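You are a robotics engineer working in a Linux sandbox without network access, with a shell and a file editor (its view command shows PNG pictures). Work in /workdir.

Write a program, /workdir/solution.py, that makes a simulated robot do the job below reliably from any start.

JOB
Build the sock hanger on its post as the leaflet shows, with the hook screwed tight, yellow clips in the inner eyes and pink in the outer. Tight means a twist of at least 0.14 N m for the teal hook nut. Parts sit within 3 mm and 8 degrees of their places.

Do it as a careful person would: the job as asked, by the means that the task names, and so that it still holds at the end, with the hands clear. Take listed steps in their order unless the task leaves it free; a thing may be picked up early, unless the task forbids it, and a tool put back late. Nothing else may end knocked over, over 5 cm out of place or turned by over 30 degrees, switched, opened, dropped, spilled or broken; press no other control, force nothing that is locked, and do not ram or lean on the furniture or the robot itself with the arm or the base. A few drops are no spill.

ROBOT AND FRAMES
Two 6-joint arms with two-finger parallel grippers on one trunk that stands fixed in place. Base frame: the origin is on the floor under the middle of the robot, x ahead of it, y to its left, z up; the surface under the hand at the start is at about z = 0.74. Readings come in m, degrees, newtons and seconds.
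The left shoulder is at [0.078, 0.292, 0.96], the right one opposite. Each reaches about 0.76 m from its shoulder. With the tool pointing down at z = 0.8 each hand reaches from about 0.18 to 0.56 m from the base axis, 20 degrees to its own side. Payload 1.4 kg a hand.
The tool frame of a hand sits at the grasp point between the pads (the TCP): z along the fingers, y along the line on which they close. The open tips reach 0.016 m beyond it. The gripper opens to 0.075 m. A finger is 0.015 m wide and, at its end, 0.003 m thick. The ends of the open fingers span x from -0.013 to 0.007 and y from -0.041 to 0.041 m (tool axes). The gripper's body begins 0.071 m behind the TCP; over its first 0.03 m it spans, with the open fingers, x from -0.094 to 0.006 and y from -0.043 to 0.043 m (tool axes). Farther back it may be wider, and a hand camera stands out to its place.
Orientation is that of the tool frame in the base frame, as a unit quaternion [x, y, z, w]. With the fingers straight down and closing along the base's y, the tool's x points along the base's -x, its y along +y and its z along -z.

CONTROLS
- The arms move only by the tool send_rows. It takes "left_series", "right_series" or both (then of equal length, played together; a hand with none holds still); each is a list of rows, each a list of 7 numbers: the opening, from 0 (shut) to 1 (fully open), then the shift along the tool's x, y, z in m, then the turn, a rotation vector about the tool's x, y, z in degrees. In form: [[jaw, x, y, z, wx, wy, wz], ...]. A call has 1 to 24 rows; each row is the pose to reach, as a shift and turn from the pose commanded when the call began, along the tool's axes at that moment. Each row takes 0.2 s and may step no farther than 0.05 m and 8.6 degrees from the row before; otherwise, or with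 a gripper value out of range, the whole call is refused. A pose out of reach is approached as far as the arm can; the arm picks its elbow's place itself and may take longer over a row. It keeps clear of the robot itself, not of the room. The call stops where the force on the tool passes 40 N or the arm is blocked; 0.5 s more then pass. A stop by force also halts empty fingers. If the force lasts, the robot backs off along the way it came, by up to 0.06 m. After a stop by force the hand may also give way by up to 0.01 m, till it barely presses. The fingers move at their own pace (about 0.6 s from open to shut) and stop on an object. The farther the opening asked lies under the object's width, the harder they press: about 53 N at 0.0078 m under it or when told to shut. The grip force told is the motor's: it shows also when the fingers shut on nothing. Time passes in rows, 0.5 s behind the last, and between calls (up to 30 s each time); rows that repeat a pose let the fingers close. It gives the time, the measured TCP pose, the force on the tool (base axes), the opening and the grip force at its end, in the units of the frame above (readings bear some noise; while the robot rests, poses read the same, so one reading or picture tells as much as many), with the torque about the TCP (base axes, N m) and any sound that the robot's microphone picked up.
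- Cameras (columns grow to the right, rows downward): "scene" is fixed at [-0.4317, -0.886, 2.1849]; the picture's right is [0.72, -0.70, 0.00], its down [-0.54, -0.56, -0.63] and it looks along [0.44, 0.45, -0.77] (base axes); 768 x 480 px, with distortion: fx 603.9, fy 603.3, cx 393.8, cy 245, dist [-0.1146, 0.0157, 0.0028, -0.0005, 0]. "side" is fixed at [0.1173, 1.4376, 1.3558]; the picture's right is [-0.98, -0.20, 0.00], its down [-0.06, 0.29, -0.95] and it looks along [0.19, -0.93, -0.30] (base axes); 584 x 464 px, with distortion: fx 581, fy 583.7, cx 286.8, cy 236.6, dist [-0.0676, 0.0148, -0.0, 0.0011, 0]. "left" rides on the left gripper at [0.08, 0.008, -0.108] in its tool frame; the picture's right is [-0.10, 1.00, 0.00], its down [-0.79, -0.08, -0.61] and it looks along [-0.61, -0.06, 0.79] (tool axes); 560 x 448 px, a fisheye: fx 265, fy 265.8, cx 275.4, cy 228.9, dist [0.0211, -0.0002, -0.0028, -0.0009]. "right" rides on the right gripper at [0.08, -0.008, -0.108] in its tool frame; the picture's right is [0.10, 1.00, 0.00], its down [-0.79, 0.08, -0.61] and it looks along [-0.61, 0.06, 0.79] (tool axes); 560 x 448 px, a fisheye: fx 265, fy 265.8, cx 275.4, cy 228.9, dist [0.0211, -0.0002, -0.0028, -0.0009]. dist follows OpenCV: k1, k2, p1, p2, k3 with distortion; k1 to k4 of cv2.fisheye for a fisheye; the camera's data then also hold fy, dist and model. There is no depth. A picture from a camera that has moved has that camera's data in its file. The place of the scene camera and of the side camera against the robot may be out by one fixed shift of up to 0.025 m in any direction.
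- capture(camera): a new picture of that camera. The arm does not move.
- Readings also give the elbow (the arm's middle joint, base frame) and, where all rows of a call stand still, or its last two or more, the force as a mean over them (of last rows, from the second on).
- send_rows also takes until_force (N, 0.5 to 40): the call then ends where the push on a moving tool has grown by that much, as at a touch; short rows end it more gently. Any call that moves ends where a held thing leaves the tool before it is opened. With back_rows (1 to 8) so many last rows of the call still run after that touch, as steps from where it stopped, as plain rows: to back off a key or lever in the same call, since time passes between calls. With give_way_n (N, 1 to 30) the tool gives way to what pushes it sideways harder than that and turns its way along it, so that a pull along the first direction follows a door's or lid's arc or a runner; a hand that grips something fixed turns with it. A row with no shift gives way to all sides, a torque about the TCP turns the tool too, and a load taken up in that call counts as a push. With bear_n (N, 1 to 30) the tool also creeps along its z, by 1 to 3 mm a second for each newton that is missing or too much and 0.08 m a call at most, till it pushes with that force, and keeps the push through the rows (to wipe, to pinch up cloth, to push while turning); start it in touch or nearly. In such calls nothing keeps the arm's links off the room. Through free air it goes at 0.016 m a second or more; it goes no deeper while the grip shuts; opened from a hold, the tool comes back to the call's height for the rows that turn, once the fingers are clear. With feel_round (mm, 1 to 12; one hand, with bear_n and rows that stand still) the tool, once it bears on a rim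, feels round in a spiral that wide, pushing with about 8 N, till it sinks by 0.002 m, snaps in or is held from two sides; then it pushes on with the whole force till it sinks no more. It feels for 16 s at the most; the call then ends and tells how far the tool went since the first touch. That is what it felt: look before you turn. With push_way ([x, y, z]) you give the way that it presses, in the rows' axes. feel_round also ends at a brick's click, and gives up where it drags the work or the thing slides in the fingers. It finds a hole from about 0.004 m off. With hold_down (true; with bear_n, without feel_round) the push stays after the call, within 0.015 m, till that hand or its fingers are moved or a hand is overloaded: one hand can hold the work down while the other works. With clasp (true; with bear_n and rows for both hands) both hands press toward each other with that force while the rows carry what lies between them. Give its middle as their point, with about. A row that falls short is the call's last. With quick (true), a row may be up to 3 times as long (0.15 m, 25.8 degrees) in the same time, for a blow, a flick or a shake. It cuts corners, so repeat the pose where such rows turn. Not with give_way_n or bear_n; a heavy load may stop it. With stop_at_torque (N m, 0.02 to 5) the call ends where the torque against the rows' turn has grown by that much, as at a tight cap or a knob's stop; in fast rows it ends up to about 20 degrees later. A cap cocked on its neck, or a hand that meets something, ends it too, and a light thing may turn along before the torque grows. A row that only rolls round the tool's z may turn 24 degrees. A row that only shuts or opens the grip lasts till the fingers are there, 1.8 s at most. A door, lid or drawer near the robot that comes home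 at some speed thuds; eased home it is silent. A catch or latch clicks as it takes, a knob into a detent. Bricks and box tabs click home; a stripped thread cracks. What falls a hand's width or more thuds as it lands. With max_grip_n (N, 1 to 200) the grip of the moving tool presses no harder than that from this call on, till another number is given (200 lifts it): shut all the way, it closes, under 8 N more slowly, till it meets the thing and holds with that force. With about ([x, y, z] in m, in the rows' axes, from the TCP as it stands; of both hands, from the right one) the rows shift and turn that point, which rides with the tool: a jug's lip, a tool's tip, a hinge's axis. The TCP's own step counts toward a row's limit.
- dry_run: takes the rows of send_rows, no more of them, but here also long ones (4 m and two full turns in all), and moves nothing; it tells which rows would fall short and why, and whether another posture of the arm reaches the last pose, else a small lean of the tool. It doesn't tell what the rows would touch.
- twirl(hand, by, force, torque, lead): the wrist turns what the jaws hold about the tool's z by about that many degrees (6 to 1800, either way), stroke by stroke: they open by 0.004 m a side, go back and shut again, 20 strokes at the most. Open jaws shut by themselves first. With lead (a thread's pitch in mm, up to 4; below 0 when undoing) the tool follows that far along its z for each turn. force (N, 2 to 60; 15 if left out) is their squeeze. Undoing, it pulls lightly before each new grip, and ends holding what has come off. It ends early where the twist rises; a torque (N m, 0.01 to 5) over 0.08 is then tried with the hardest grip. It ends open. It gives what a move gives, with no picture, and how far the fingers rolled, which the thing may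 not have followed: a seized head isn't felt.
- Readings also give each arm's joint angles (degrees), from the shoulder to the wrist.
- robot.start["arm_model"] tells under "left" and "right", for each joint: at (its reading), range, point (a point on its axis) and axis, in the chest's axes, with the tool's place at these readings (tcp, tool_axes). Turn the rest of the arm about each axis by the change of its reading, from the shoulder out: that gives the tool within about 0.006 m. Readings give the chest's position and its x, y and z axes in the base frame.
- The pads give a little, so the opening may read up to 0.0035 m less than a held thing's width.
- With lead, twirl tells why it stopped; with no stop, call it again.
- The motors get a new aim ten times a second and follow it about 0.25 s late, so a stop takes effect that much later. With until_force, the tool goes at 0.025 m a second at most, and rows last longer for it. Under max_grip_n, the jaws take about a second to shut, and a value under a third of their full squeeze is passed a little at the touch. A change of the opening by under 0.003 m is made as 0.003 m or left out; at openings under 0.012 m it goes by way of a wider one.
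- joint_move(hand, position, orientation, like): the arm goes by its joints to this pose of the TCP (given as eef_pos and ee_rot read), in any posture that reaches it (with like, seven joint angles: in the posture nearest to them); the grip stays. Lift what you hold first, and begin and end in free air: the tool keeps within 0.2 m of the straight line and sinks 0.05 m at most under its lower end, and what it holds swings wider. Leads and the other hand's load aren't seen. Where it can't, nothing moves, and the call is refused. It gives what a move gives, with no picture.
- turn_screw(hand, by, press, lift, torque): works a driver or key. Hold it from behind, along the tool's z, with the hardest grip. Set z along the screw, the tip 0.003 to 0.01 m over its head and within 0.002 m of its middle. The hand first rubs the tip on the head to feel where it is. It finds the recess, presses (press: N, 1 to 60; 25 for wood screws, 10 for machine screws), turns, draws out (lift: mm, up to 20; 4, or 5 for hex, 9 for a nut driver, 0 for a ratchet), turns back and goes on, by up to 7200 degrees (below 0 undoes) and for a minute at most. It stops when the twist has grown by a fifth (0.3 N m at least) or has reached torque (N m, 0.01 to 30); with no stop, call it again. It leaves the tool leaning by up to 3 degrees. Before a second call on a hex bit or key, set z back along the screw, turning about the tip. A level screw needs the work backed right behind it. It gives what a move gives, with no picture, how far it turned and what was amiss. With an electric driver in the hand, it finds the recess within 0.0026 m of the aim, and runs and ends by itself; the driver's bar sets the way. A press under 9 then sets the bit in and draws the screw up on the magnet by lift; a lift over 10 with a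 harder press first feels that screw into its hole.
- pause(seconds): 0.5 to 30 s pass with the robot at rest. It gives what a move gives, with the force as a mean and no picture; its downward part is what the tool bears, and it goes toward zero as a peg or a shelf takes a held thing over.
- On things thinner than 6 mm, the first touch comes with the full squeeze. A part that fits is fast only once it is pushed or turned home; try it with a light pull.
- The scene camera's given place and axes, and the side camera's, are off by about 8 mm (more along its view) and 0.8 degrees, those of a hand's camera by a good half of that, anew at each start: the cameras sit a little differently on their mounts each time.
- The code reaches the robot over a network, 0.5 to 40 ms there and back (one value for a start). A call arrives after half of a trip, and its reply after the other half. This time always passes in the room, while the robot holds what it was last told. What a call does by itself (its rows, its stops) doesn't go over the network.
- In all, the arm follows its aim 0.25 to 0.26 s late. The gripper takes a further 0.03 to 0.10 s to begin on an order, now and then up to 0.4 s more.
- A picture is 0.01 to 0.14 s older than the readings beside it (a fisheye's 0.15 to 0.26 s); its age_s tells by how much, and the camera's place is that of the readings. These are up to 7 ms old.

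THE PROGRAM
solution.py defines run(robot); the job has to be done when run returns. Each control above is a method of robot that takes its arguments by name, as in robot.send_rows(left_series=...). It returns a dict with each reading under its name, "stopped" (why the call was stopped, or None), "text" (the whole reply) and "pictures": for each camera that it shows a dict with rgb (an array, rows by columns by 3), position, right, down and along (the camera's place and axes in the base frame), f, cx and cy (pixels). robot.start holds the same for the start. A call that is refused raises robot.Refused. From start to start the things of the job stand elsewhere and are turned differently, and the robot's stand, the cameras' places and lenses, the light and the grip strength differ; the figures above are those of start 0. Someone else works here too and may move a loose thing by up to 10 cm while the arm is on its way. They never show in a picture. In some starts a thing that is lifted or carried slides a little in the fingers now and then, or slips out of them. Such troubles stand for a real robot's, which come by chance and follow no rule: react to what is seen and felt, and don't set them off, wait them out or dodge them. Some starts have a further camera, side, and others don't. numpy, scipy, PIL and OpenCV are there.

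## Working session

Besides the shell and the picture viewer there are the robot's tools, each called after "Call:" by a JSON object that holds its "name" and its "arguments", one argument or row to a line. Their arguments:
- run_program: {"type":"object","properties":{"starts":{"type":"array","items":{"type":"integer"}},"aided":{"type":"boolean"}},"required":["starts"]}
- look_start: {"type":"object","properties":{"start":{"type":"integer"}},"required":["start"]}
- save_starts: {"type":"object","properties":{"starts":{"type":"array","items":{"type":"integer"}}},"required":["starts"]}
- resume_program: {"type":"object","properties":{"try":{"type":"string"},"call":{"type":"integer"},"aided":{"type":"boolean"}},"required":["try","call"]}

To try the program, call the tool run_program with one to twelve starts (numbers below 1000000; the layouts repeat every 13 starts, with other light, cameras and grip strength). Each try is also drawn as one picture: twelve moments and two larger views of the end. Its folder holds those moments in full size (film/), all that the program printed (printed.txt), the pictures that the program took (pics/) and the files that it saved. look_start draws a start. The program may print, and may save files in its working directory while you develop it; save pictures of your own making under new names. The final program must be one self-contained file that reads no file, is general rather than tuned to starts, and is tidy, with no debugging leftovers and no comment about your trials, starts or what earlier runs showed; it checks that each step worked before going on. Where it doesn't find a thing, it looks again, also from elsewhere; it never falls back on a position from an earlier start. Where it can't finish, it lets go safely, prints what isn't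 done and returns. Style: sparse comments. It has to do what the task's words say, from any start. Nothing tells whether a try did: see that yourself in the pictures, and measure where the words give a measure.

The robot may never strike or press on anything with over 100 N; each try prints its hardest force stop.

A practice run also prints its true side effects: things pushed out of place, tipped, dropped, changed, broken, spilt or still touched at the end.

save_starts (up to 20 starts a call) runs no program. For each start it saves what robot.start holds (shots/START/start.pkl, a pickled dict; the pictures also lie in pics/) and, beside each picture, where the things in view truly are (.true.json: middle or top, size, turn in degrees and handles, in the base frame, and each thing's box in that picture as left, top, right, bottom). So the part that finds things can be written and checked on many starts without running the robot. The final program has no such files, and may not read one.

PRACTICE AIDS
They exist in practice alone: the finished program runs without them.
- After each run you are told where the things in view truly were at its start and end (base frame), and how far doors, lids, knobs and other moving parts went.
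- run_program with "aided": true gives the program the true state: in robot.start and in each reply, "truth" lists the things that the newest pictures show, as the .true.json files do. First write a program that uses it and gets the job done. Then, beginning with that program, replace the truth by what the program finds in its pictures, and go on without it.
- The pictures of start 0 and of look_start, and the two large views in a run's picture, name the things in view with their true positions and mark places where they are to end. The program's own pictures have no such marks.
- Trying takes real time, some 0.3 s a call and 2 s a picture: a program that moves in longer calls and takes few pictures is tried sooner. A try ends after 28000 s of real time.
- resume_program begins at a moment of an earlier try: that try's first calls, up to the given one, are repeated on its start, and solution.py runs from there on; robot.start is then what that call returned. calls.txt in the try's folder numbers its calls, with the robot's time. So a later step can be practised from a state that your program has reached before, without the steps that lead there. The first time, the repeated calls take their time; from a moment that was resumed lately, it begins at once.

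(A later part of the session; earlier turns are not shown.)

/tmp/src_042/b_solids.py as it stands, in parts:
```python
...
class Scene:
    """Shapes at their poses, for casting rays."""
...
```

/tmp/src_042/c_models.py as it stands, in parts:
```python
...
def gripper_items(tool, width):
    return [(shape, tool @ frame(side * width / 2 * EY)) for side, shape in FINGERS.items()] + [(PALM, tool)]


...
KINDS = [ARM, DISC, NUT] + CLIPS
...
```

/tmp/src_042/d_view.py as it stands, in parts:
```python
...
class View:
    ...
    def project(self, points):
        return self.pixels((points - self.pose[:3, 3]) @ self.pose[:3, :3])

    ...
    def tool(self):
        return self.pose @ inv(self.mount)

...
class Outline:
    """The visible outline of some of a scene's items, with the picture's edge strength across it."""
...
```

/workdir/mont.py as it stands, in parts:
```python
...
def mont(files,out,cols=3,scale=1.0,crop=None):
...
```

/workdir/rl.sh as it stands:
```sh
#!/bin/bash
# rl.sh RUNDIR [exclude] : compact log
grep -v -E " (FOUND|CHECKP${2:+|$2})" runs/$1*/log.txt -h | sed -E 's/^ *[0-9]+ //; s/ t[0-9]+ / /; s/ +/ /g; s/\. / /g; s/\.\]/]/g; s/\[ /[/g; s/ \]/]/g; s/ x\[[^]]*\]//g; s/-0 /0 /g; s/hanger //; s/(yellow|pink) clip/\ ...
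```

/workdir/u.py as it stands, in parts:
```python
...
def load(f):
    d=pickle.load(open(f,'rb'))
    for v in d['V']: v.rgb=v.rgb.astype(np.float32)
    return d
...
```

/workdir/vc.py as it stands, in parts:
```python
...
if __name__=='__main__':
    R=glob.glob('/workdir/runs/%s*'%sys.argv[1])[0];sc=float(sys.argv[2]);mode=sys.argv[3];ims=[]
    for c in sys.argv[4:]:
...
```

View /workdir/v/a.png

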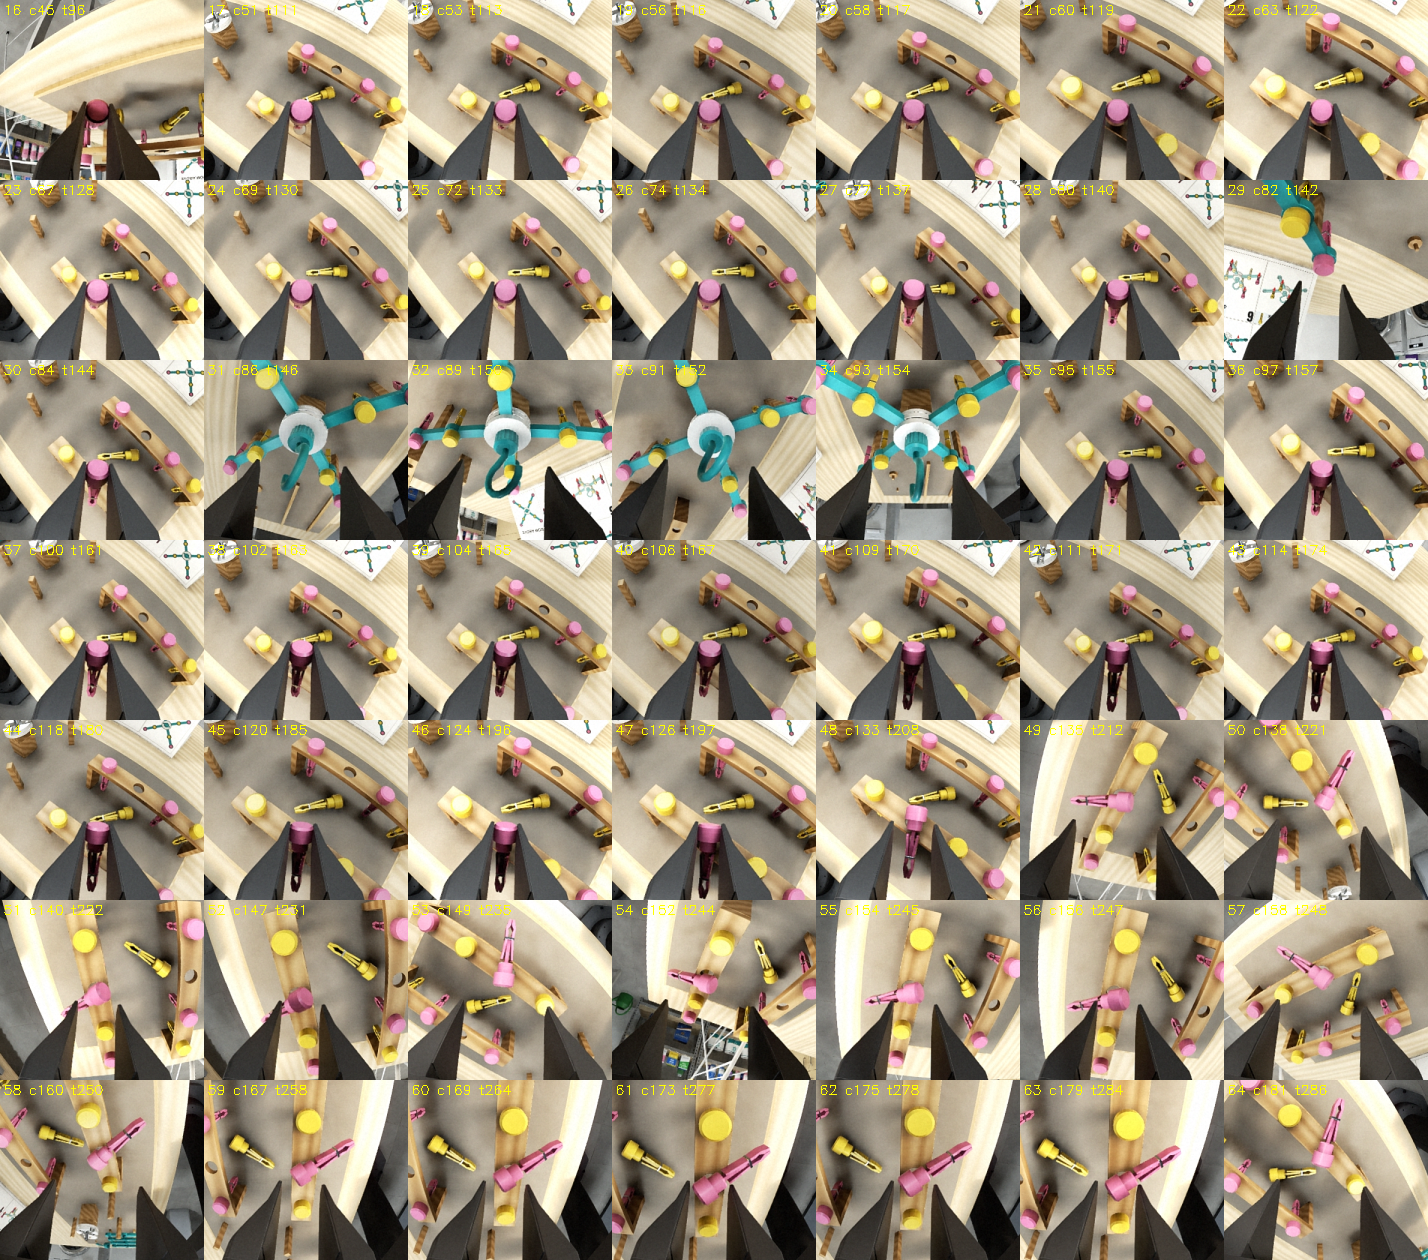

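```bash
cd /workdir; cat dev.py; cat runs/041_start2011/solution.py
```

```text
import sys; sys.path.insert(0,'/workdir/src')
import j_build,traceback
from j_build import *
j_build.print=lambda *a: log('PRINT',*a) if not a[0].startswith('Trying') else None
STATE.update(limit=2600,most=10)
def run(robot):
    try: j_build.run(Proxy(robot))
    except Enough: log('ENOUGH')
    except Exception: log(traceback.format_exc());raise
import sys; sys.path.insert(0,'/workdir/src')
import j_build,traceback
from j_build import *
j_build.print=lambda *a: log('PRINT',*a) if not a[0].startswith('Trying') else None
STATE.update(limit=230,most=10)
def run(robot):
    try: j_build.run(Proxy(robot))
    except Enough: log('ENOUGH')
    except Exception: log(traceback.format_exc());raise
```

```bash
cd /workdir; cat src/d_view.py
```

```text
from c_models import *


# ---------------------------------------------------------------- pictures

PAINT = np.array([[120, 120, 120], [135, 127, 116], [205, 170, 125], [225, 225, 230], [45, 165, 175],
                  [230, 200, 40], [235, 135, 190], [30, 30, 33], [100, 100, 110], [175, 175, 180]], float)


def tint(rgb):
    """Hue and saturation, and a little of the brightness: a measure that shade hardly changes."""
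    light = rgb.mean(-1, keepdims=True)
    return (rgb - light) / (light + 25) + 0.05 * np.log(light + 25)


def unclipped(rgb):
    """Undoes the camera's compression of highlights."""
    return rgb + 0.085 * np.maximum(rgb - 195, 0) ** 2


def contrast_table():
    """For each pair of colours, the mix of tints that steps by about one between them."""
    step = tint(PAINT)[:, None] - tint(PAINT)[None]
    for pair in ((WHITE, GREY), (WHITE, RIM), (RIM, GREY), (BLACK, GREY), (BLACK, WHITE), (BLACK, RIM), (BLACK, ROOM)):
        for a, b in (pair, pair[::-1]):
            step[a, b] = step[a, b].mean()
    step[STEEL] = step[:, STEEL] = 0
    for colour in (GREY, WOOD, WHITE, RIM):
        step[colour, ROOM] = step[ROOM, colour] = 0
    return step / np.maximum((step ** 2).sum(-1, keepdims=True), 1e-9)


CONTRAST = contrast_table()


class View:
    """One picture with its lens and the pose of its camera."""

    def __init__(self, picture):
        self.rgb = np.asarray(picture["rgb"], np.float32)
        self.focal = np.array([picture["f"], picture.get("fy", picture["f"])])
        self.middle = np.array([picture["cx"], picture["cy"]])
        self.dist = np.asarray(picture.get("dist", np.zeros(5)), float)
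        self.fisheye = picture.get("model") == "fisheye"
        axes = np.column_stack([picture[name] for name in ("right", "down", "along")])
        self.pose = frame(picture["position"], Rotation.from_matrix(axes).as_matrix())
        self.mount, self.width = np.eye(4), 0.0
        self.white, self.grey, self.casts = np.ones(3, np.float32), 130.0, []

    def bent(self, angle):
        return angle * np.polyval(np.r_[self.dist[3::-1], 1], angle ** 2)

    def pixels(self, local):
        if self.fisheye:
            side = np.hypot(local[..., :1], local[..., 1:2]) + 1e-12
            flat = local[..., :2] / side * self.bent(np.minimum(np.arctan2(side, local[..., 2:]), 1.6))
        else:
            flat = np.clip(local[..., :2] / np.maximum(local[..., 2:], 1e-3), -1.2, 1.2)
            flat = flat * np.polyval([self.dist[1], self.dist[0], 1], (flat ** 2).sum(-1, keepdims=True))
        return flat * self.focal + self.middle

    def project(self, points):
        return self.pixels((points - self.pose[:3, 3]) @ self.pose[:3, :3])

    def rays(self, pixels):
        flat = (pixels - self.middle) / self.focal
        size = np.linalg.norm(flat, axis=-1, keepdims=True) + 1e-12
        true = size.copy()
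        for _ in range(5):
            true += size - (self.bent(true) if self.fisheye
                            else true * np.polyval([self.dist[1], self.dist[0], 1], true ** 2))
        angle = true if self.fisheye else np.arctan(true)
        return np.concatenate([flat / size * np.sin(angle), np.cos(angle)], axis=-1) @ self.pose[:3, :3].T

    def on_level(self, pixels, z):
        rays = self.rays(pixels)
        return self.pose[:3, 3] + rays * ((z - self.pose[2, 3]) / np.minimum(rays[..., 2:], -1e-3))

    def inside(self, pixels, margin=4):
        ok = ((pixels > margin) & (pixels < np.array(self.rgb.shape[1::-1]) - 1 - margin)).all(-1)
        if self.fisheye:
            ok &= np.linalg.norm(pixels - self.middle, axis=-1) < 1.06 * self.focal[0] - margin
        return ok

    def sample(self, pixels, image=None):
        pixels = pixels.astype(np.float32)
        return cv2.remap(self.rgb if image is None else image, pixels[..., 0], pixels[..., 1], cv2.INTER_LINEAR,
                         borderMode=cv2.BORDER_REPLICATE)

    @property
    def tool(self):
        return self.pose @ inv(self.mount)

    def render(self, items, step=3):
        """Distance, colour and item that each pixel should show, with the gripper in view."""
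        height, width = self.rgb.shape[:2]
        pixels = np.stack(np.meshgrid(np.arange(0, width, step), np.arange(0, height, step)), -1) + (step - 1) / 2
        maps = Scene(items + gripper_items(self.tool, self.width)).cast(self.pose[:3, 3], self.rays(pixels.reshape(-1, 2)))
        maps[0][~self.inside(pixels, 1).ravel()] = 0
        return [m.reshape(pixels.shape[:2]).repeat(step, 0).repeat(step, 1)[:height, :width] for m in maps]

    def balance(self, before, items):
        """Takes the mat, in this picture and the earlier ones, as the measure of colour cast and brightness."""
        mat = self.rgb[self.render(items, 6)[1] == GREY]
        self.white, self.grey, self.casts = before.white, before.grey, before.casts
        if len(mat) > 12000:
            cast = (np.median(mat, 0) + 1) / PAINT[GREY]
            self.casts = self.casts + [cast / cast.mean()]
            self.white, self.grey = np.float32(np.median(self.casts, 0)), np.percentile(mat[:, 1], 70)

    def mask(self, colour, leeway=0.0):
        r, g, b = np.moveaxis(cv2.GaussianBlur(self.rgb, (0, 0), 0.7) / self.white, -1, 0)
        light = (r + g + b) / 3 + 10
        red, yellow, margin = (r - g) / light, (g - b) / light, 4 / light - leeway
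        if colour == TEAL:
            return (red < -0.12 - margin) & (abs(yellow) < 0.3)
        if colour == PINK:
            return (red > 0.11 + margin) & (red - 3.5 * yellow > 0.37 + 2 * margin)
        if colour == YELLOW:
            return yellow > 0.27 + 0.68 * np.maximum(red, 0) + margin
        if colour == WOOD:
            return (b < 0.85 * r) & (g < r) & (g > b) & (g > 0.6 * self.grey)
        if leeway:
            return (yellow < 0.06) | (g > 1.2 * self.grey) & (b > 0.8 * r)
        return (b > 0.83 * r) & (g > 0.83 * r) & (r > 0.88 * g) & (g > 1.25 * self.grey) & (yellow < 0.09)

    def possible(self, colour):
        """Pixels that may be of the colour, in glare or in shade."""
        return self.mask(colour, 0.1) | (self.rgb.max(-1) < 0.35 * self.grey) | (np.median(self.rgb, -1) > 236)


class Outline:
    """The visible outline of some of a scene's items, with the picture's edge strength across it."""

    def __init__(self, view, scene, indices, span, most=900):
        self.view, self.span = view, span
        eye = view.pose[:3, 3]
        found = []
        for i in indices:
            shape, T = scene.items[i]
            sight = shape.edges[:, 0] - apply(inv(T), eye)
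            keep = np.nonzero((sight * shape.edges[:, 2]).sum(1) * (sight * shape.edges[:, 3]).sum(1) < 0)[0]
            edges = shape.edges[keep] @ T[:3, :3].T
            edges[:, 0] += T[:3, 3]
            found.append((edges, shape.edge_colour[keep], np.full(len(keep), i), keep))
        edges, colour, item, number = map(np.concatenate, zip(*found))
        points = edges[:, 0]
        pixels = view.project(points)
        normal = unit(view.project(points + 1e-4 * edges[:, 1]) - pixels)[:, ::-1] * [1, -1]
        outward = view.project(points + 1e-4 * (edges[:, 2] + edges[:, 3])) - pixels
        normal *= np.sign((normal * outward).sum(1))[:, None]
        keep = np.nonzero(view.inside(pixels))[0]
        keep = keep[::max(1, len(keep) // (2 * most))]
        probes = pixels[keep] + np.array([-0.3, -2.0, 0.6, 2.5])[:, None, None] * normal[keep]
        depth, seen, _ = (a.reshape(4, -1) for a in scene.cast(eye, view.rays(probes.reshape(-1, 2))))
        distance = np.linalg.norm(points[keep] - eye, axis=1)
        clear = ((seen[0] == colour[keep]) & (seen[1] == seen[0]) & (seen[2] == seen[3])
                 & (depth[0] > distance - 6 * MM) & (depth[2] > distance - 6 * MM)
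                 & CONTRAST[colour[keep], seen[2]].any(1))
        keep, self.beyond = keep[clear], seen[2][clear]
        self.points, self.pixels, self.normal = points[keep], pixels[keep], normal[keep]
        self.item, self.colour, self.number = item[keep], colour[keep], number[keep]
        self.offsets = np.arange(-span, span + 0.01, 0.5 if span < 8 else 1.0)
        self.strength, self.steep = self.profiles() if len(keep) else np.zeros((2, 0, len(self.offsets)))

    def profiles(self):
        """Across the outline: how far the colours step the expected way, and how steeply they change at all."""
        step = self.offsets[1] - self.offsets[0]
        taps = np.arange(-6, 7) * step
        offsets = np.arange(-self.span + taps[0], self.span - taps[0] + 0.01, step)
        spots = self.pixels[:, None] + offsets[:, None] * self.normal[:, None]
        across = self.normal[:, None, ::-1] * [0.9, -0.9]
        colours = (self.view.sample(spots + across) + self.view.sample(spots - across)) / 2

        def slope(values, width):
            kernel = -taps * np.exp(-0.5 * (taps / width) ** 2)
            return np.lib.stride_tricks.sliding_window_view(values, len(taps), axis=1) @ (kernel / kernel[:6].sum())

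        strength = slope(np.einsum("nkc,nc->nk", tint(unclipped(colours)), CONTRAST[self.colour, self.beyond]), 1.3)
        either_way = np.isin(self.colour, (WHITE, RIM)) & np.isin(self.beyond, (WHITE, RIM, GREY)) & ((self.colour == RIM) | (self.beyond == RIM))
        strength[either_way] = abs(strength[either_way])
        change = slope(colours, 0.3 + 0.8 * step)
        steep = np.linalg.norm(change - 0.6 * change.mean(-1, keepdims=True), axis=-1)
        return strength * self.view.inside(spots[:, 6:-6], 2), steep

    def slopes(self, origin):
        """Pixels that each point moves outward for a shift of the item and a turn about the origin."""
        shift = np.stack([((self.view.project(self.points + 1e-5 * e) - self.pixels) * self.normal).sum(1) / 1e-5
                          for e in np.eye(3)], axis=1)
        return np.hstack([shift, np.cross(self.points - origin, shift)])

    def matches(self, expected, width):
        """Offset of the best edge near the expected one, and how well it shows."""
        before, steep, after = self.steep[:, :-2], self.steep[:, 1:-1], self.steep[:, 2:]
        trust = ((steep >= before) & (steep > after)) * np.clip(self.strength[:, 1:-1] / 0.3 - 0.3, 0, 1)
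        near = np.exp(-0.5 * ((self.offsets[1:-1] - expected[:, None]) / width) ** 2)
        best = np.arange(len(steep)), (trust * np.sqrt(steep) * near).argmax(1)
        curve = np.minimum(before[best] - 2 * steep[best] + after[best], -1e-9)
        fine = np.clip(0.5 * (before[best] - after[best]) / curve, -0.5, 0.5)
        return self.offsets[1:-1][best[1]] + fine * (self.offsets[1] - self.offsets[0]), trust[best]


def best_overlay(outlines, slopes, mean, cover, tries=1200):
    """The step that lays the outlines best on edges, searched within the given spread."""
    rng = np.random.default_rng(0)
    weight = np.linalg.inv(cover)
    J = np.concatenate(slopes)
    offsets = outlines[0].offsets
    strength = np.clip(np.concatenate([o.strength for o in outlines]), -0.1, 0.5).astype(np.float32)
    pick = rng.permutation(len(J))[:260]
    J, strength = J[pick], np.pad(strength[pick], ((0, 0), (1, 1)))
    steps = rng.multivariate_normal(mean, cover, 2 * tries)
    for blur in (4.0, 3.0, 2.0, 1.5, 1.0):
        soft = cv2.GaussianBlur(strength, (0, 1), blur) * math.sqrt(blur)
        k = np.clip((steps @ J.T - offsets[0]) / (offsets[1] - offsets[0]) + 1.5, 0, len(offsets) + 1).astype(int)
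        score = soft[np.arange(len(J)), k].mean(1) - 0.001 * ((steps - mean) @ weight * (steps - mean)).sum(1)
        best = steps[np.argsort(-score)[:30]]
        jitter = np.linalg.inv(J.T @ J / len(J) / (0.6 * blur) ** 2 + 4 * weight)
        steps = best[rng.integers(30, size=tries)] + rng.multivariate_normal(0 * mean, jitter, tries)
    return best[0]


def settle(outlines, slopes, mean, cover, step, widths):
    """Robust least squares for the step; also its covariance and the share of the outline that was found."""
    J, weight = np.concatenate(slopes), np.linalg.inv(cover)
    noise = 0.5 ** 2 * (1 + len(J) / 60)
    for width in widths:
        offset, trust = map(np.concatenate, zip(*(o.matches(s @ step, width) for o, s in zip(outlines, slopes))))
        for _ in range(3):
            w = trust * np.maximum(1 - ((offset - J @ step) / (1.5 * width)) ** 2, 0) ** 2
            information = J.T @ (J * w[:, None]) / noise + weight
            step = np.linalg.solve(information, J.T @ (w * offset) / noise + weight @ mean)
    return step, np.linalg.inv(information), (trust > 0) & (abs(offset - J @ step) < 1.2)


class Fit:
    def __init__(self, pose, cover, hits):
        self.pose, self.cover, self.count, self.total = pose, cover, int(hits.sum()), len(hits)
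        self.share = hits.mean() if len(hits) else 0.0


def align(trace, prior, cover, sign=1, start=None, spans=(30, 6, 3)):
    """The pose, near the prior, at which trace(pose, span) gives outlines that lie on the pictures' edges."""
    pose = prior if start is None else start
    fit = Fit(pose, cover, np.zeros(0, bool))
    for span in spans:
        outlines = trace(pose, span)
        slopes = [sign * o.slopes(pose[:3, 3]) for o in outlines]
        if sum(map(len, slopes)) < 8:
            return Fit(pose, cover, np.zeros(0, bool))
        mean, step = gap(prior, pose), np.zeros(6)
        if span > 8:
            step = best_overlay(outlines, slopes, mean, cover)
        step, posterior, hits = settle(outlines, slopes, mean, cover, step, {6: (3, 2, 1.5), 3: (1.5, 1)}.get(span, (3, 2)))
        pose = nudged(pose, step)
        fit = Fit(pose, posterior, hits)
    return fit


def anneal(score, poses, schedule, rng, kept=40, tries=900, freedom=1):
    """Improves poses by trying ever smaller steps from the best ones; the best come first."""
    for shift, turn, blur in schedule:
        values = score(poses, blur)
        best = np.argsort(-values)[:kept]
        parents, values = poses[best], values[best]
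        steps = rng.normal(size=(tries, 6)) * rng.uniform(0.3, 1.2, (tries, 1)) * np.sqrt(np.diag(spread(shift, turn)))
        poses = np.concatenate([parents, nudged(parents[rng.integers(len(parents), size=tries)], steps * freedom)])
    return parents, values
```

```bash
cd /workdir; sed 's/limit=2600/limit=215/' dev.py > solution.py
```

```text
(no output)
```

Call:
{"name": "run_program", "arguments": {
  "starts": [3012,2024],
  "aided": true
}}

```text
start 3012: the program ran to its end; ended at 220 s after 124 calls; force stops 0; side effects: hanger pink clip is still touched; picture: runs/043_start3012/film.png
truly, at the start (base frame, m): teal hanger arm middle [0.4, 0.21, 0.764], turned 0.0 degrees; yellow sock clip middle [0.38, -0.365, 0.794], turned -90.0 degrees; pink sock clip middle [0.355, -0.422, 0.757], turned -127.0 degrees; teal hanger arm middle [0.4, 0.153, 0.764], turned 0.0 degrees; yellow sock clip middle [0.38, -0.473, 0.794], turned -90.0 degrees; pink sock clip middle [0.38, -0.527, 0.794], turned -90.0 degrees; teal hanger arm middle [0.4, 0.096, 0.764], turned 0.0 degrees; yellow sock clip middle [0.454, -0.409, 0.757], turned 50.0 degrees; pink sock clip middle [0.49, -0.365, 0.794], turned -90.0 degrees; teal hanger arm middle [0.4, 0.039, 0.764], turned 0.0 degrees; yellow sock clip middle [0.49, -0.527, 0.794], turned -90.0 degrees; pink sock clip middle [0.49, -0.473, 0.794], turned -90.0 degrees; white clamp disc middle [0.54, 0.075, 0.761], turned -90.0 degrees; teal hook nut middle [0.52, 0.222, 0.759], turned 121.0 degrees; hanger hub middle [0.475, -0.16, 0.82], turned -90.0 degrees; brown work board middle [0.455, -0.16, 0.778], turned -90.0 degrees
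truly, at the end (base frame, m): teal hanger arm middle [0.401, 0.21, 0.764], turned 0.0 degrees; yellow sock clip middle [0.382, -0.365, 0.794], turned -90.0 degrees; pink sock clip middle [0.379, -0.42, 0.915], turned 180.0 degrees; teal hanger arm middle [0.401, 0.153, 0.764], turned 0.0 degrees; yellow sock clip middle [0.382, -0.473, 0.794], turned -90.0 degrees; pink sock clip middle [0.382, -0.527, 0.794], turned -90.0 degrees; teal hanger arm middle [0.401, 0.096, 0.764], turned 0.0 degrees; yellow sock clip middle [0.454, -0.408, 0.757], turned 50.0 degrees; pink sock clip middle [0.49, -0.365, 0.794], turned -90.0 degrees; teal hanger arm middle [0.401, 0.039, 0.764], turned 0.0 degrees; yellow sock clip middle [0.49, -0.527, 0.794], turned -90.0 degrees; pink sock clip middle [0.49, -0.473, 0.794], turned -90.0 degrees; white clamp disc middle [0.539, 0.075, 0.761], turned -90.0 degrees; teal hook nut middle [0.519, 0.222, 0.759], turned 120.0 degrees; hanger hub middle [0.476, -0.16, 0.82], turned -90.0 degrees; brown work board middle [0.456, -0.16, 0.778], turned -90.0 degrees
truly, parts that move: teal gift box left lid wing turns from 90 (shut) to 0 (open) degrees: 0 at the start, 0 to 0 on the way, 0 at the end; teal gift box lid turns from 90 (shut) to 0 (open) degrees: -0 at the start, -0 to -0 on the way, -0 at the end

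start 2024: the program ran to its end; ended at 215 s after 96 calls; force stops 0; side effects: hanger board is still touched; picture: runs/043_start2024/film.png
truly, at the start (base frame, m): teal hanger arm middle [0.4, 0.21, 0.764], turned 0.0 degrees; yellow sock clip middle [0.38, -0.365, 0.794], turned -90.0 degrees; pink sock clip middle [0.355, -0.422, 0.757], turned -127.0 degrees; teal hanger arm middle [0.4, 0.153, 0.764], turned 0.0 degrees; yellow sock clip middle [0.38, -0.473, 0.794], turned -90.0 degrees; pink sock clip middle [0.38, -0.527, 0.794], turned -90.0 degrees; teal hanger arm middle [0.4, 0.096, 0.764], turned 0.0 degrees; yellow sock clip middle [0.454, -0.409, 0.757], turned 50.0 degrees; pink sock clip middle [0.49, -0.365, 0.794], turned -90.0 degrees; teal hanger arm middle [0.4, 0.039, 0.764], turned 0.0 degrees; yellow sock clip middle [0.49, -0.527, 0.794], turned -90.0 degrees; pink sock clip middle [0.49, -0.473, 0.794], turned -90.0 degrees; white clamp disc middle [0.54, 0.075, 0.761], turned -90.0 degrees; teal hook nut middle [0.52, 0.222, 0.759], turned 121.0 degrees; hanger hub middle [0.475, -0.16, 0.82], turned -90.0 degrees; brown work board middle [0.455, -0.16, 0.778], turned -90.0 degrees
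truly, at the end (base frame, m): teal hanger arm middle [0.4, 0.21, 0.764], turned 0.0 degrees; yellow sock clip middle [0.38, -0.365, 0.794], turned -90.0 degrees; pink sock clip middle [0.381, -0.418, 0.794], turned 120.0 degrees; teal hanger arm middle [0.4, 0.153, 0.764], turned 0.0 degrees; yellow sock clip middle [0.38, -0.473, 0.794], turned -90.0 degrees; pink sock clip middle [0.38, -0.527, 0.794], turned -90.0 degrees; teal hanger arm middle [0.4, 0.096, 0.764], turned 0.0 degrees; yellow sock clip middle [0.453, -0.41, 0.757], turned 50.0 degrees; pink sock clip middle [0.49, -0.365, 0.794], turned -90.0 degrees; teal hanger arm middle [0.4, 0.039, 0.764], turned 0.0 degrees; yellow sock clip middle [0.49, -0.527, 0.794], turned -90.0 degrees; pink sock clip middle [0.49, -0.473, 0.794], turned -90.0 degrees; white clamp disc middle [0.54, 0.075, 0.761], turned -90.0 degrees; teal hook nut middle [0.52, 0.222, 0.759], turned 121.0 degrees; brown work board middle [0.455, -0.16, 0.778], turned -90.0 degrees; hanger hub middle [0.475, -0.16, 0.82], turned -90.0 degrees
```

```bash
cd /workdir; ./rl.sh 043_start3012 "look" | awk '{c=substr($1,2)+0} c>=34' | cut -c1-190 | head -130
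```

```text
c34 STEP pink [-138.6 -248.7 759.6] z[-0.79 0.6 0.12] right at [-149 -241 770] tilt 33 head -37 c12.9 [-95 -259 817] z[0 0 1]
c38 cf pink 1.00 54 abs 0.00 [0 -0.4 0.5 2.9 -1 -0.4]
c40 cf pink 0.98 48 abs 0.00 [0.6 -0.2 -0.4 0.3 0.1 0]
c42 grip 20.0 of 21.2 miss [1 -0.6 -0.1]
c45 cf pink 0.93 25 abs 0.00 [-0.3 0.3 0.1 -5.3 2.1 1.4]
c45 TRUTH [-143 -318 787] yaw -126 tilt 84 m-t [-1.4 0.4 0.1]
c51 cf pink 0.84 16 abs 0.00 [2.5 0.9 0 3.3 -4.4 20.2]
c51 cf pink 0.95 21 abs 0.00 [0.4 0.1 1.2 3.5 -7.7 7.1]
c51 SLID [1 0.1 3.4 0.5 11.3 0.4] [np.float64(8.4), np.float64(3.3)]
c51 TRUTH [-97 -258 864] yaw 118 tilt 1 m-t [7.2 3.6 0.4]
c54 cf pink 0.87 13 abs 0.00 [-0.2 0 -0.7 -0.1 0.3 -9.5]
c54 TRUTH [-102 -266 867] yaw 128 tilt 13 m-t [5.9 5.2 -2.3]
c56 cf pink 0.88 14 abs 0.00 [-0.2 -0.1 -0.7 0.1 0 -34.9]
c56 TRUTH [-100 -264 859] yaw 128 tilt 13 m-t [5.5 4.5 -2.5]
c56 line 60 [0.8 -0.6 0] [-0.2 -0.3] 
c57 BOARD MOVED [0 0 -3] 0.0
c58 cf pink 0.90 18 abs 0.00 [0 0.2 -1.1 0.5 -1.1 -0.7]
c58 cf pink 0.89 34 abs 0.03 [-0.1 -0.2 0.6 -2.6 1.9 -4]
c58 TRUTH [-99 -266 850] yaw 128 tilt 14 m-t [8.2 6.6 -2.5]
c58 line 46 [5.2 -0.2 5] [0.4 -2.3] 
c59 BOARD MOVED [0 0 -3] 0.0
c60 BOARD MOVED [0 0 2] 0.0
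c61 cf pink 0.56 14 abs 0.00 [-0.4 -0.1 0.3 -2.8 -1.3 28]
c61 cf pink 0.42 20 abs 0.00 [0 0.4 -0.2 -3.7 -1.1 -72.7]
c61 cf pink 0.75 18 abs 0.00 [-3.2 -1.8 11.8 -0.6 4.2 -12.4]
c61 TRUTH [-91 -264 846] yaw 131 tilt 29 m-t [15.2 12.1 -3]
c61 line 10 [17.9 6.4 36.4] [3.2 -6.1] 
c62 BOARD MOVED [0 0 4] 0.0
c65 cf pink 0.65 11 abs 0.00 [-0.5 -0.2 0 -0.1 0 1.2]
c65 cf pink 0.56 24 abs 0.00 [-0.7 0 0.9 -3.2 3.2 -3.6]
c65 cf pink 0.71 25 abs 0.00 [-2.2 -1.8 10.5 -9 9.1 25.1]
c65 TRUTH [-108 -270 873] yaw 136 tilt 37 m-t [14.1 13 -7.6]
c67 cf pink 0.69 11 abs 0.00 [-0.6 -0.2 0 -0.1 0.1 2.1]
c67 cf pink 0.68 19 abs 0.00 [0.3 0.5 0.1 2.1 -1.3 4.2]
c67 TRUTH [-104 -273 864] yaw 136 tilt 37 m-t [13.8 12.5 -7.2]
c67 line 60 [1.2 -1.2 0.4] [-0.2 -0.5] 
c69 cf pink 0.68 13 abs 0.00 [-0.8 -0.1 1.1 0.1 0 -14.3]
c69 cf pink 0.79 23 abs 0.00 [0 0.4 0.1 -3.5 -3.5 -31.9]
c69 cf pink 0.76 19 abs 0.00 [-2.3 -1.1 11.4 -2.8 4.6 -5.3]
c69 SLID [-1 -0.1 -3.4 -0.5 -11.3 -0.4] [np.float64(4.7), np.float64(4.3), np.float64(10.8)]
c69 TRUTH [-106 -272 850] yaw 136 tilt 38 m-t [8.7 9 -5.6]
c69 line 46 [-9.7 -6.2 2.3] [-6.5 8.7] 
c73 cf pink 0.62 18 abs 0.00 [0.1 -0.4 0.4 -0.7 -0.5 -28.5]
c73 cf pink 0.68 23 abs 0.00 [-0.8 -0.7 7.2 -1.6 -0.4 13.1]
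c73 cf pink 0.59 26 abs 0.00 [1.1 0.5 -3.5 -4.4 2.9 -64.5]
c73 TRUTH [-105 -265 868] yaw 127 tilt 27 m-t [10.5 6.4 -2.7]
c75 cf pink 0.81 25 abs 0.00 [0.1 0.4 0 1.2 1.2 -32.3]
c75 cf pink 0.72 34 abs 0.00 [-1.1 -1.1 7.8 -4.3 3.5 19.9]
c75 TRUTH [-110 -266 857] yaw 126 tilt 26 m-t [11 8.1 -3.1]
c75 line 60 [-0.3 3.3 -2.6] [1.8 0.3] 
c78 cf pink 0.79 23 abs 0.00 [0.3 0.4 -0.3 1.9 0.3 -32.6]
c78 cf pink 0.70 32 abs 0.00 [-1.3 -0.9 6.7 -6.1 9.6 14.8]
c78 TRUTH [-110 -267 858] yaw 126 tilt 27 m-t [10.8 7.3 -3.3]
c78 line 60 [-0.4 0.7 -1.8] [0.5 0] 
c80 cf pink 0.73 24 abs 0.00 [-0.7 0.1 0.7 -1.7 3.8 -7.6]
c80 cf pink 0.75 39 abs 0.00 [-2.7 -1 10.3 -4.8 11.4 24.8]
c80 TRUTH [-110 -268 844] yaw 126 tilt 27 m-t [8.4 5.9 -1.9]
c80 line 46 [-4.2 -3.2 -0.3] [-3.1 3.7] 
c82 cf pink 0.55 11 abs 0.00 [-0.4 -0.6 0.1 -0.1 1 -3.4]
c82 cf pink 0.59 13 abs 0.00 [0.5 0.6 2.9 -2 -1.7 20.5]
c82 TRUTH [-110 -268 823] yaw 127 tilt 41 m-t [17.1 11 -3.5]
c82 line 10 [0.9 1.3 12.9] [3.2 -5.7] 
c85 cf pink 0.76 25 abs 0.00 [-0.7 0 0.2 0.8 3 -35.8]
c85 cf pink 0.81 30 abs 0.00 [-0.8 -0.3 8.2 1.7 0.1 -30.2]
c85 TRUTH [-113 -268 873] yaw 122 tilt 49 m-t [17.1 9.9 -9.3]
c87 cf pink 0.71 25 abs 0.00 [-0.6 -0.1 0.5 1.7 2.3 -35]
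c87 cf pink 0.76 28 abs 0.00 [-1.2 -0.2 8 2.4 -0.1 -38.4]
c87 cf pink 0.72 26 abs 0.00 [-1.8 -0.7 3.9 2.4 2 -37.4]
c87 TRUTH [-113 -268 864] yaw 122 tilt 48 m-t [17.7 9.8 -8.7]
c87 line 60 [-0.6 1.1 -1.2] [0.4 0.4] 
c89 cf pink 0.63 22 abs 0.00 [-1 -0.3 0.6 1.6 2.5 -72.1]
c89 cf pink 0.67 37 abs 0.00 [-1.7 -0.6 4.9 -6.8 12.1 -5.8]
c89 TRUTH [-113 -268 851] yaw 122 tilt 48 m-t [16.4 10.1 -8.9]
c89 line 46 [-2.2 1.1 -0.4] [0.1 1.3] 
c91 cf pink 0.45 9 abs 0.00 [-0.5 -0.1 -1 -2.2 0.1 15.3]
c91 cf pink 0.62 15 abs 0.00 [-0.2 -0.5 3.4 -3.9 1.4 30]
c91 TRUTH [-113 -269 818] yaw 122 tilt 49 m-t [18.5 9.4 -8.7]
c91 line 10 [-0.5 -0.2 2.8] [-1.6 -4.7] 
c92 BOARD MOVED [1 0 -2] 0.0
c93 cf pink 0.59 13 abs 0.00 [-2.2 -1 -1.1 -1.2 0.9 9.1]
c93 cf pink 0.71 15 abs 0.00 [-1.3 -0.7 3.7 2 0.2 -35.3]
c93 SLID [-2.3 0.1 -0.6 1.1 -1 1.3] [np.float64(7.8), np.float64(7.7)]
c93 TRUTH [-116 -271 816] yaw 120 tilt 68 m-t [20.2 11.1 -15.9]
c93 seat [-0.9 -1.7 6.1 2.2 -0.1 0.3] [-1.2 2.2 -0.1]
c94 BOARD MOVED [0 0 2] 0.0
c96 cf pink 0.23 7 abs 0.49 [1.2 0.3 1.8 0 0.1 -0.1]
c96 MISHAP the pink is not where it was
c102 cf pink 0.20 13 abs 0.98 [-1.9 -0.3 3.8 -0.2 -0.4 -0.2]
c108 STEP pink [-129.5 -274.9 759.4] z[-0.87 -0.48 0.1] right at [-143 -282 769] tilt 24 head -151 c10.2 [-95 -259 817] z[0 0 1]
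c112 cf pink 0.84 48 abs 0.00 [0.1 0.5 0.4 -3.9 -2 0.2]
c114 cf pink 0.85 55 abs 0.00 [0.2 0.1 1.2 -0.2 -1.3 0.2]
c116 grip 19.8 of 21.2 miss [0.1 0.3 -0.3]
c119 cf pink 0.97 78 abs 0.00 [-0.2 0.1 -0.6 3.2 4.2 0.4]
c119 TRUTH [-150 -248 788] yaw 119 tilt 84 m-t [-0.2 0.8 -0.6]
c122 MISHAP the hand was stopped: None
c124 ENOUGH
```

```bash
cd /workdir; ./rl.sh 043_start2024 "look" | awk '{c=substr($1,2)+0} c>=34' | cut -c1-190 | head -90
```

```text
c34 STEP pink [-138.5 -248.7 759.9] z[-0.8 0.59 0.12] right at [-150 -240 771] tilt 33 head -37 c13.0 [-95 -259 817] z[0 0 1]
c38 cf pink 0.96 51 abs 0.00 [0.1 -0.3 0.1 1.3 0.4 -0.3]
c40 cf pink 0.93 51 abs 0.00 [-0.1 0.1 0 3.1 -1.8 -0.5]
c42 grip 20.1 of 21.2 miss [-0.5 1.1 0.6]
c45 cf pink 0.87 26 abs 0.00 [0 -0.5 -0.9 -0.5 -0.7 -1.6]
c45 cf pink 0.66 19 abs 0.00 [0 0.1 4.9 10.1 -11.8 -2.3]
c45 TRUTH [-143 -316 786] yaw -129 tilt 83 m-t [-1.1 -0.1 0.1]
c50 cf pink 0.83 34 abs 0.03 [0.6 0.6 0.3 -1.3 1.6 -13.2]
c50 cf pink 0.83 15 abs 0.00 [-0.4 -0.1 1.6 0 -0.8 -5]
c50 SLID [0.7 -0.1 2.6 -0.5 3.5 -0.5] [np.float64(4.6), np.float64(3.6)]
c50 TRUTH [-98 -260 863] yaw 119 tilt 1 m-t [3.2 0.7 1.1]
c52 cf pink 0.44 8 abs 0.00 [-0.4 -0.2 0.2 0.2 -0.2 0.3]
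c52 cf pink 0.89 34 abs 0.00 [0.6 0.7 0 0 0.9 -9.2]
c52 SLID [-0.7 0.1 -2.6 0.5 -3.5 0.5] [np.float64(6.1), np.float64(2.9)]
c52 TRUTH [-98 -259 864] yaw 125 tilt 5 m-t [-0.4 -0.1 2]
c54 cf pink 0.87 33 abs 0.00 [0.8 0.7 0 0.9 0.7 -6.1]
c54 TRUTH [-94 -256 863] yaw 120 tilt 1 m-t [-0.2 -0.6 1.7]
c56 cf pink 0.81 29 abs 0.00 [0.8 0.6 0 0.4 0.8 5.9]
c56 cf pink 0.88 36 abs 0.00 [1.3 1 4.3 1.6 -0.6 10.2]
c56 TRUTH [-93 -256 854] yaw 120 tilt 1 m-t [0.3 -0.2 1.3]
c56 line 60 [-1.8 1.7 -1.2] [-0.1 0.3] 
c59 cf pink 0.92 33 abs 0.00 [0.8 0.7 -0.1 0.4 0.9 0.8]
c59 TRUTH [-91 -257 855] yaw 120 tilt 1 m-t [-0.5 -0.2 1.7]
c59 line 60 [-0.3 0.7 0.2] [-0.2 -0.2] 
c61 cf pink 0.73 19 abs 0.00 [0.7 0.5 0.2 0.4 -0.4 10.9]
c61 cf pink 0.84 26 abs 0.00 [1.1 0.9 4.6 1.4 -1.3 -8.3]
c61 TRUTH [-92 -257 840] yaw 119 tilt 2 m-t [0.6 -0.2 2.2]
c61 line 46 [0 1.1 -0.3] [0.7 -0.8] 
c63 cf pink 0.67 16 abs 0.00 [0.7 0.5 0.4 -1 -0.7 -14.2]
c63 cf pink 0.67 14 abs 0.00 [5.1 2.4 -1 5.3 -9.8 -5]
c63 TRUTH [-96 -258 805] yaw 119 tilt 3 m-t [1.3 -0.7 1.8]
c63 line 10 [0.2 0.7 0.3] [-1.6 -0.3] 
c65 cf pink 0.67 14 abs 0.00 [0.6 0.4 0.6 -0.2 0.4 -2]
c65 cf pink 0.68 15 abs 0.01 [0.8 0.4 5.2 -0.2 -0.1 5.9]
c65 TRUTH [-95 -258 794] yaw 119 tilt 2 m-t [0.6 -0.1 2.2]
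c65 seat [0.6 0.5 2.2 0.9 0 0] [-1.2 2.2 2.9]
c68 cf pink 0.93 37 abs 0.00 [0.3 0.5 1.5 0.2 0 -4.2]
c68 TRUTH [-94 -258 794] yaw 120 tilt 0 m-t [-0.7 -0.4 1.5]
c68 odd at [-34 -237 768] tilt 29 head -50 14.9 room -1.2 [np.float64(16.4)]
c68 odd at [-28 -242 769] tilt 28 head -70 8.6 room 1.1 [np.float64(16.4), np.float64(10.0)]
c68 odd at [-36 -241 767] tilt 31 head -1 7.7 room -1.6 [np.float64(16.4), np.float64(10.0), np.float64(9.8)]
c68 odd at [-43 -225 766] tilt 2 head 102 7.0 room 0.6 [np.float64(16.4), np.float64(10.0), np.float64(9.8), np.float64(8.2)]
c68 STEP yellow [-3.2 -263.5 759.3] z[0.76 -0.64 0.09] right at [-43 -225 766] tilt 2 head 102 c8.2 None
c74 cf yellow 0.90 65 abs 0.00 [0.2 -0.2 0.3 -12.1 8.8 -2]
c76 cf yellow 0.89 64 abs 0.00 [-0.1 -0.1 0.3 0 -0.9 -0.1]
c78 cf yellow 0.87 61 abs 0.00 [-0.6 -0.6 0.5 -2 1.5 -0.5]
c80 cf yellow 0.85 60 abs 0.00 [-0.6 -0.3 0 -0.5 0.4 -0.4]
c82 cf yellow 0.84 61 abs 0.00 [0.1 -0.5 0 0.8 -0.9 0.3]
c83 MISHAP the hand was held up
c90 cf yellow 0.85 129 abs 0.00 [-0.1 0.4 -1.2 16.2 -11.5 1.9]
c90 odd at [-39 -232 768] tilt 27 head -52 15.2 room -1.3 [np.float64(16.8)]
c90 odd at [-43 -225 767] tilt 17 head -72 8.1 room -0.2 [np.float64(16.8), np.float64(9.3)]
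c90 odd at [-42 -227 767] tilt 11 head -76 7.5 room -0.0 [np.float64(16.8), np.float64(9.3), np.float64(8.9)]
c90 odd at [-39 -239 768] tilt 28 head -1 7.4 room -0.8 [np.float64(16.8), np.float64(9.3), np.float64(8.9), np.float64(9.4)]
c90 STEP yellow [-4.2 -264.9 759.5] z[0.75 -0.66 0.09] right at [-42 -227 767] tilt 11 head -76 c8.9 None
c93 cf yellow 0.97 34 abs 0.00 [-0.3 -0.2 0.2 2.6 -3.1 0.1]
c95 cf yellow 0.97 30 abs 0.00 [-0.1 -0.2 -0.3 -0.6 0 -0]
c96 ENOUGH
```

```bash
cd /workdir; grep -n -A14 "^def clip_shape\|^def clip\|CLIP_" src/c_models.py | head -50; sed -n '/def fit(/,/def search/p' src/f_world.py | head -70; ls t*.py | tr '\n' ' '; cat u.py
```

```text
53:def clip_shape(colour):
54-    """The origin lies under the head."""
55-    def peg(*cuts):
56-        return hull(colour, np.array([(x * wide, y * 4, z) for wide, z in cuts for x in (-1, 1) for y in (-1, 1)]) * MM, 3 * MM)
57-
58-    return Shape([upright(colour, 0, 0, 0, 12.2, 10.6), upright(colour, 0, 0, 12.2, 14, 9), upright(colour, 0, 0, -10.3, 0, 7.5),
59-                  upright(colour, 0, 0, -13.7, -10.3, 2), peg((6.4, -13.7), (4.5, -37.5)), peg((4.5, -37.5), (5.3, -49), (2.9, -60))])
60-
61-
62-def nut_shape():
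63-    """The origin lies under the bore, the hook opens toward x."""
64-    bend = [(RING * math.cos(a), 0, RING_HEIGHT + RING * math.sin(a)) for a in np.linspace(218.5, -10, 13) * DEG]
65-    path = [(0, 0, 20), (0, 0, 29.8)] + bend
66-    return Shape([upright(TEAL, 0, 0, 0, 17.5, 13.8), upright(TEAL, 0, 0, 17.5, 20, 11.5)]
67-                 + [tube(TEAL, a, b, 3.5, rims=b is path[-1]) for a, b in zip(path, path[1:])])
    def fit(self, kind, views, prior, cover, without=None, **options):
        """Fits a part's pose to its outline."""
        def trace(pose, span):
            return [Outline(view, self.scene(view, [(kind.shape, pose)], without), [0], span, 300) for view in views]

        return align(trace, prior, cover, **options)

    def fit_turn(self, parts, view):
        """Turns some parts together about the post to where a picture shows them."""
        hub, poses = placed(0, 0, DECK), [part.pose for part in parts]

        def move(motion):
            for part, pose in zip(parts, poses):
                part.pose = motion @ pose

        def trace(pose, span):
            move(pose @ inv(hub))
            return [Outline(view, self.scene(view), [len(FIXED) + self.parts.index(part) for part in parts], span)]

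        fit = align(trace, hub, spread(0.7, (0.4, 0.4, 2)), spans=(14, 6, 3))
        log("fit_turn %.2f" % fit.share, fit.count, gap(fit.pose, hub) / U)  # dbg
        move(spin(EZ, heading(fit.pose) * (fit.share > 0.5)))

    def absence(self, kind, views, pose, without):
        """The share of a part's visible surface at which the pictures clearly show something else."""
        wrong, total = 0, 10
        for view in views:
            pixels = view.project(apply(pose, np.concatenate([kind.core, (kind.core + kind.core[::-1]) / 2, kind.skin])))
            pixels = pixels[view.inside(pixels)]
            _, colour, owner = self.scene(view, [(kind.shape, pose)], without).cast(view.pose[:3, 3], view.rays(pixels))
            x, y = pixels[(owner == 0) & (colour == kind.colour)].round().astype(int).T
            possible = cv2.dilate(np.uint8(view.possible(kind.colour)), np.ones((5, 5)))
            wrong, total = wrong + (possible[y, x] == 0).sum(), total + len(x)
        return wrong / total

    def search(self, kind, views, without=None):
t1.py t10.py t11.py t12.py t13.py t14.py t15.py t16.py t17.py t18.py t19.py t2.py t20.py t21.py t22.py t23.py t24.py t25.py t26.py t27.py t28.py t29.py t3.py t30.py t31.py t32.py t33.py t34.py t35.py t36.py t37.py t38.py t39.py t4.py t40.py t41.py t42.py t43.py t44.py t45.py t46.py t47.py t48.py t49.py t5.py t50.py t51.py t52.py t53.py t54.py t55.py t56.py t57.py t58.py t59.py t5h.py t6.py t60.py t61.py t62.py t63.py t64.py t65.py t66.py t67.py t68.py t69.py t7.py t70.py t71.py t72.py t73.py t74.py t75.py t76.py t77.py t78.py t79.py t8.py t80.py t81.py t82.py t83.py t84.py t85.py t86.py t9.py t90.py t91.py import sys; sys.path.insert(0,'/workdir/src')
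from f_world import *
import pickle,glob,time
from mont import mont
np.set_printoptions(precision=2,suppress=True,linewidth=170)
U=np.r_[[MM]*3,[DEG]*3]
def load(f):
    d=pickle.load(open(f,'rb'))
    for v in d['V']: v.rgb=v.rgb.astype(np.float32)
    return d
def show(T): return '%s z%s x%s'%((T[:3,3]/MM).round(1),T[:3,2].round(2),T[:3,0].round(2))
def overlay(v,items,idx=None,scale=2,around=None,size=120):
    sc=Scene(items+gripper_items(v.tool,v.width));o=Outline(v,sc,range(len(items)) if idx is None else idx,3,3000)
    im=cv2.resize(np.uint8(v.rgb[...,::-1]),None,fx=scale,fy=scale,interpolation=cv2.INTER_CUBIC)
    for p in o.pixels: cv2.circle(im,tuple(int(round(x)) for x in (p+.5)*scale-.5),0 if scale<4 else 1,(0,0,255),-1)
    if around is not None:
        c=(v.project(around)*scale).astype(int);s=size*scale//2;im=np.pad(im,((s,s),(s,s),(0,0)))
        c=np.clip(c,0,[im.shape[1]-2*s,im.shape[0]-2*s]);im=im[c[1]:c[1]+2*s,c[0]:c[0]+2*s]
    return im
```

```bash
cd /workdir; cat > t92.py <<'EOF'
"""t92.py RUN calls...: zoom on the held part with the believed outline"""
from u import *
from vc import load
from j_build import *
R=glob.glob('/workdir/runs/%s*'%sys.argv[1])[0];ims=[]
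for c in sys.argv[2:]:
    v=load(R,int(c));tip=v.tool[:3,3]
    name,pose=min(v.parts,key=lambda p:np.linalg.norm(p[1][:3,3]-tip));kind=next(k for k in KINDS if k.name==name)
    sc=Scene([(kind.shape,pose)]+gripper_items(v.tool,v.width));o=Outline(v,sc,[0],6)
    x,y=v.project(tip).astype(int);x0,y0=x-40,y-35;S=4
    im=np.uint8(255*(v.rgb[y0:y0+120,x0:x0+80,::-1]/255)**.75);im=cv2.resize(im,None,fx=S,fy=S,interpolation=cv2.INTER_CUBIC)
    for p in o.pixels: cv2.circle(im,tuple(((p-[x0,y0]+.5)*S).astype(int)),1,(0,255,0),-1)
    cv2.putText(im,c,(5,20),0,.6,(0,255,255),2);ims.append(im)
mont(ims,'/workdir/v/a.png',4,1)
EOF
python3 t92.py 043_start3012 45 51 54 56 58 65 75 87
```

```text
(no output)
```

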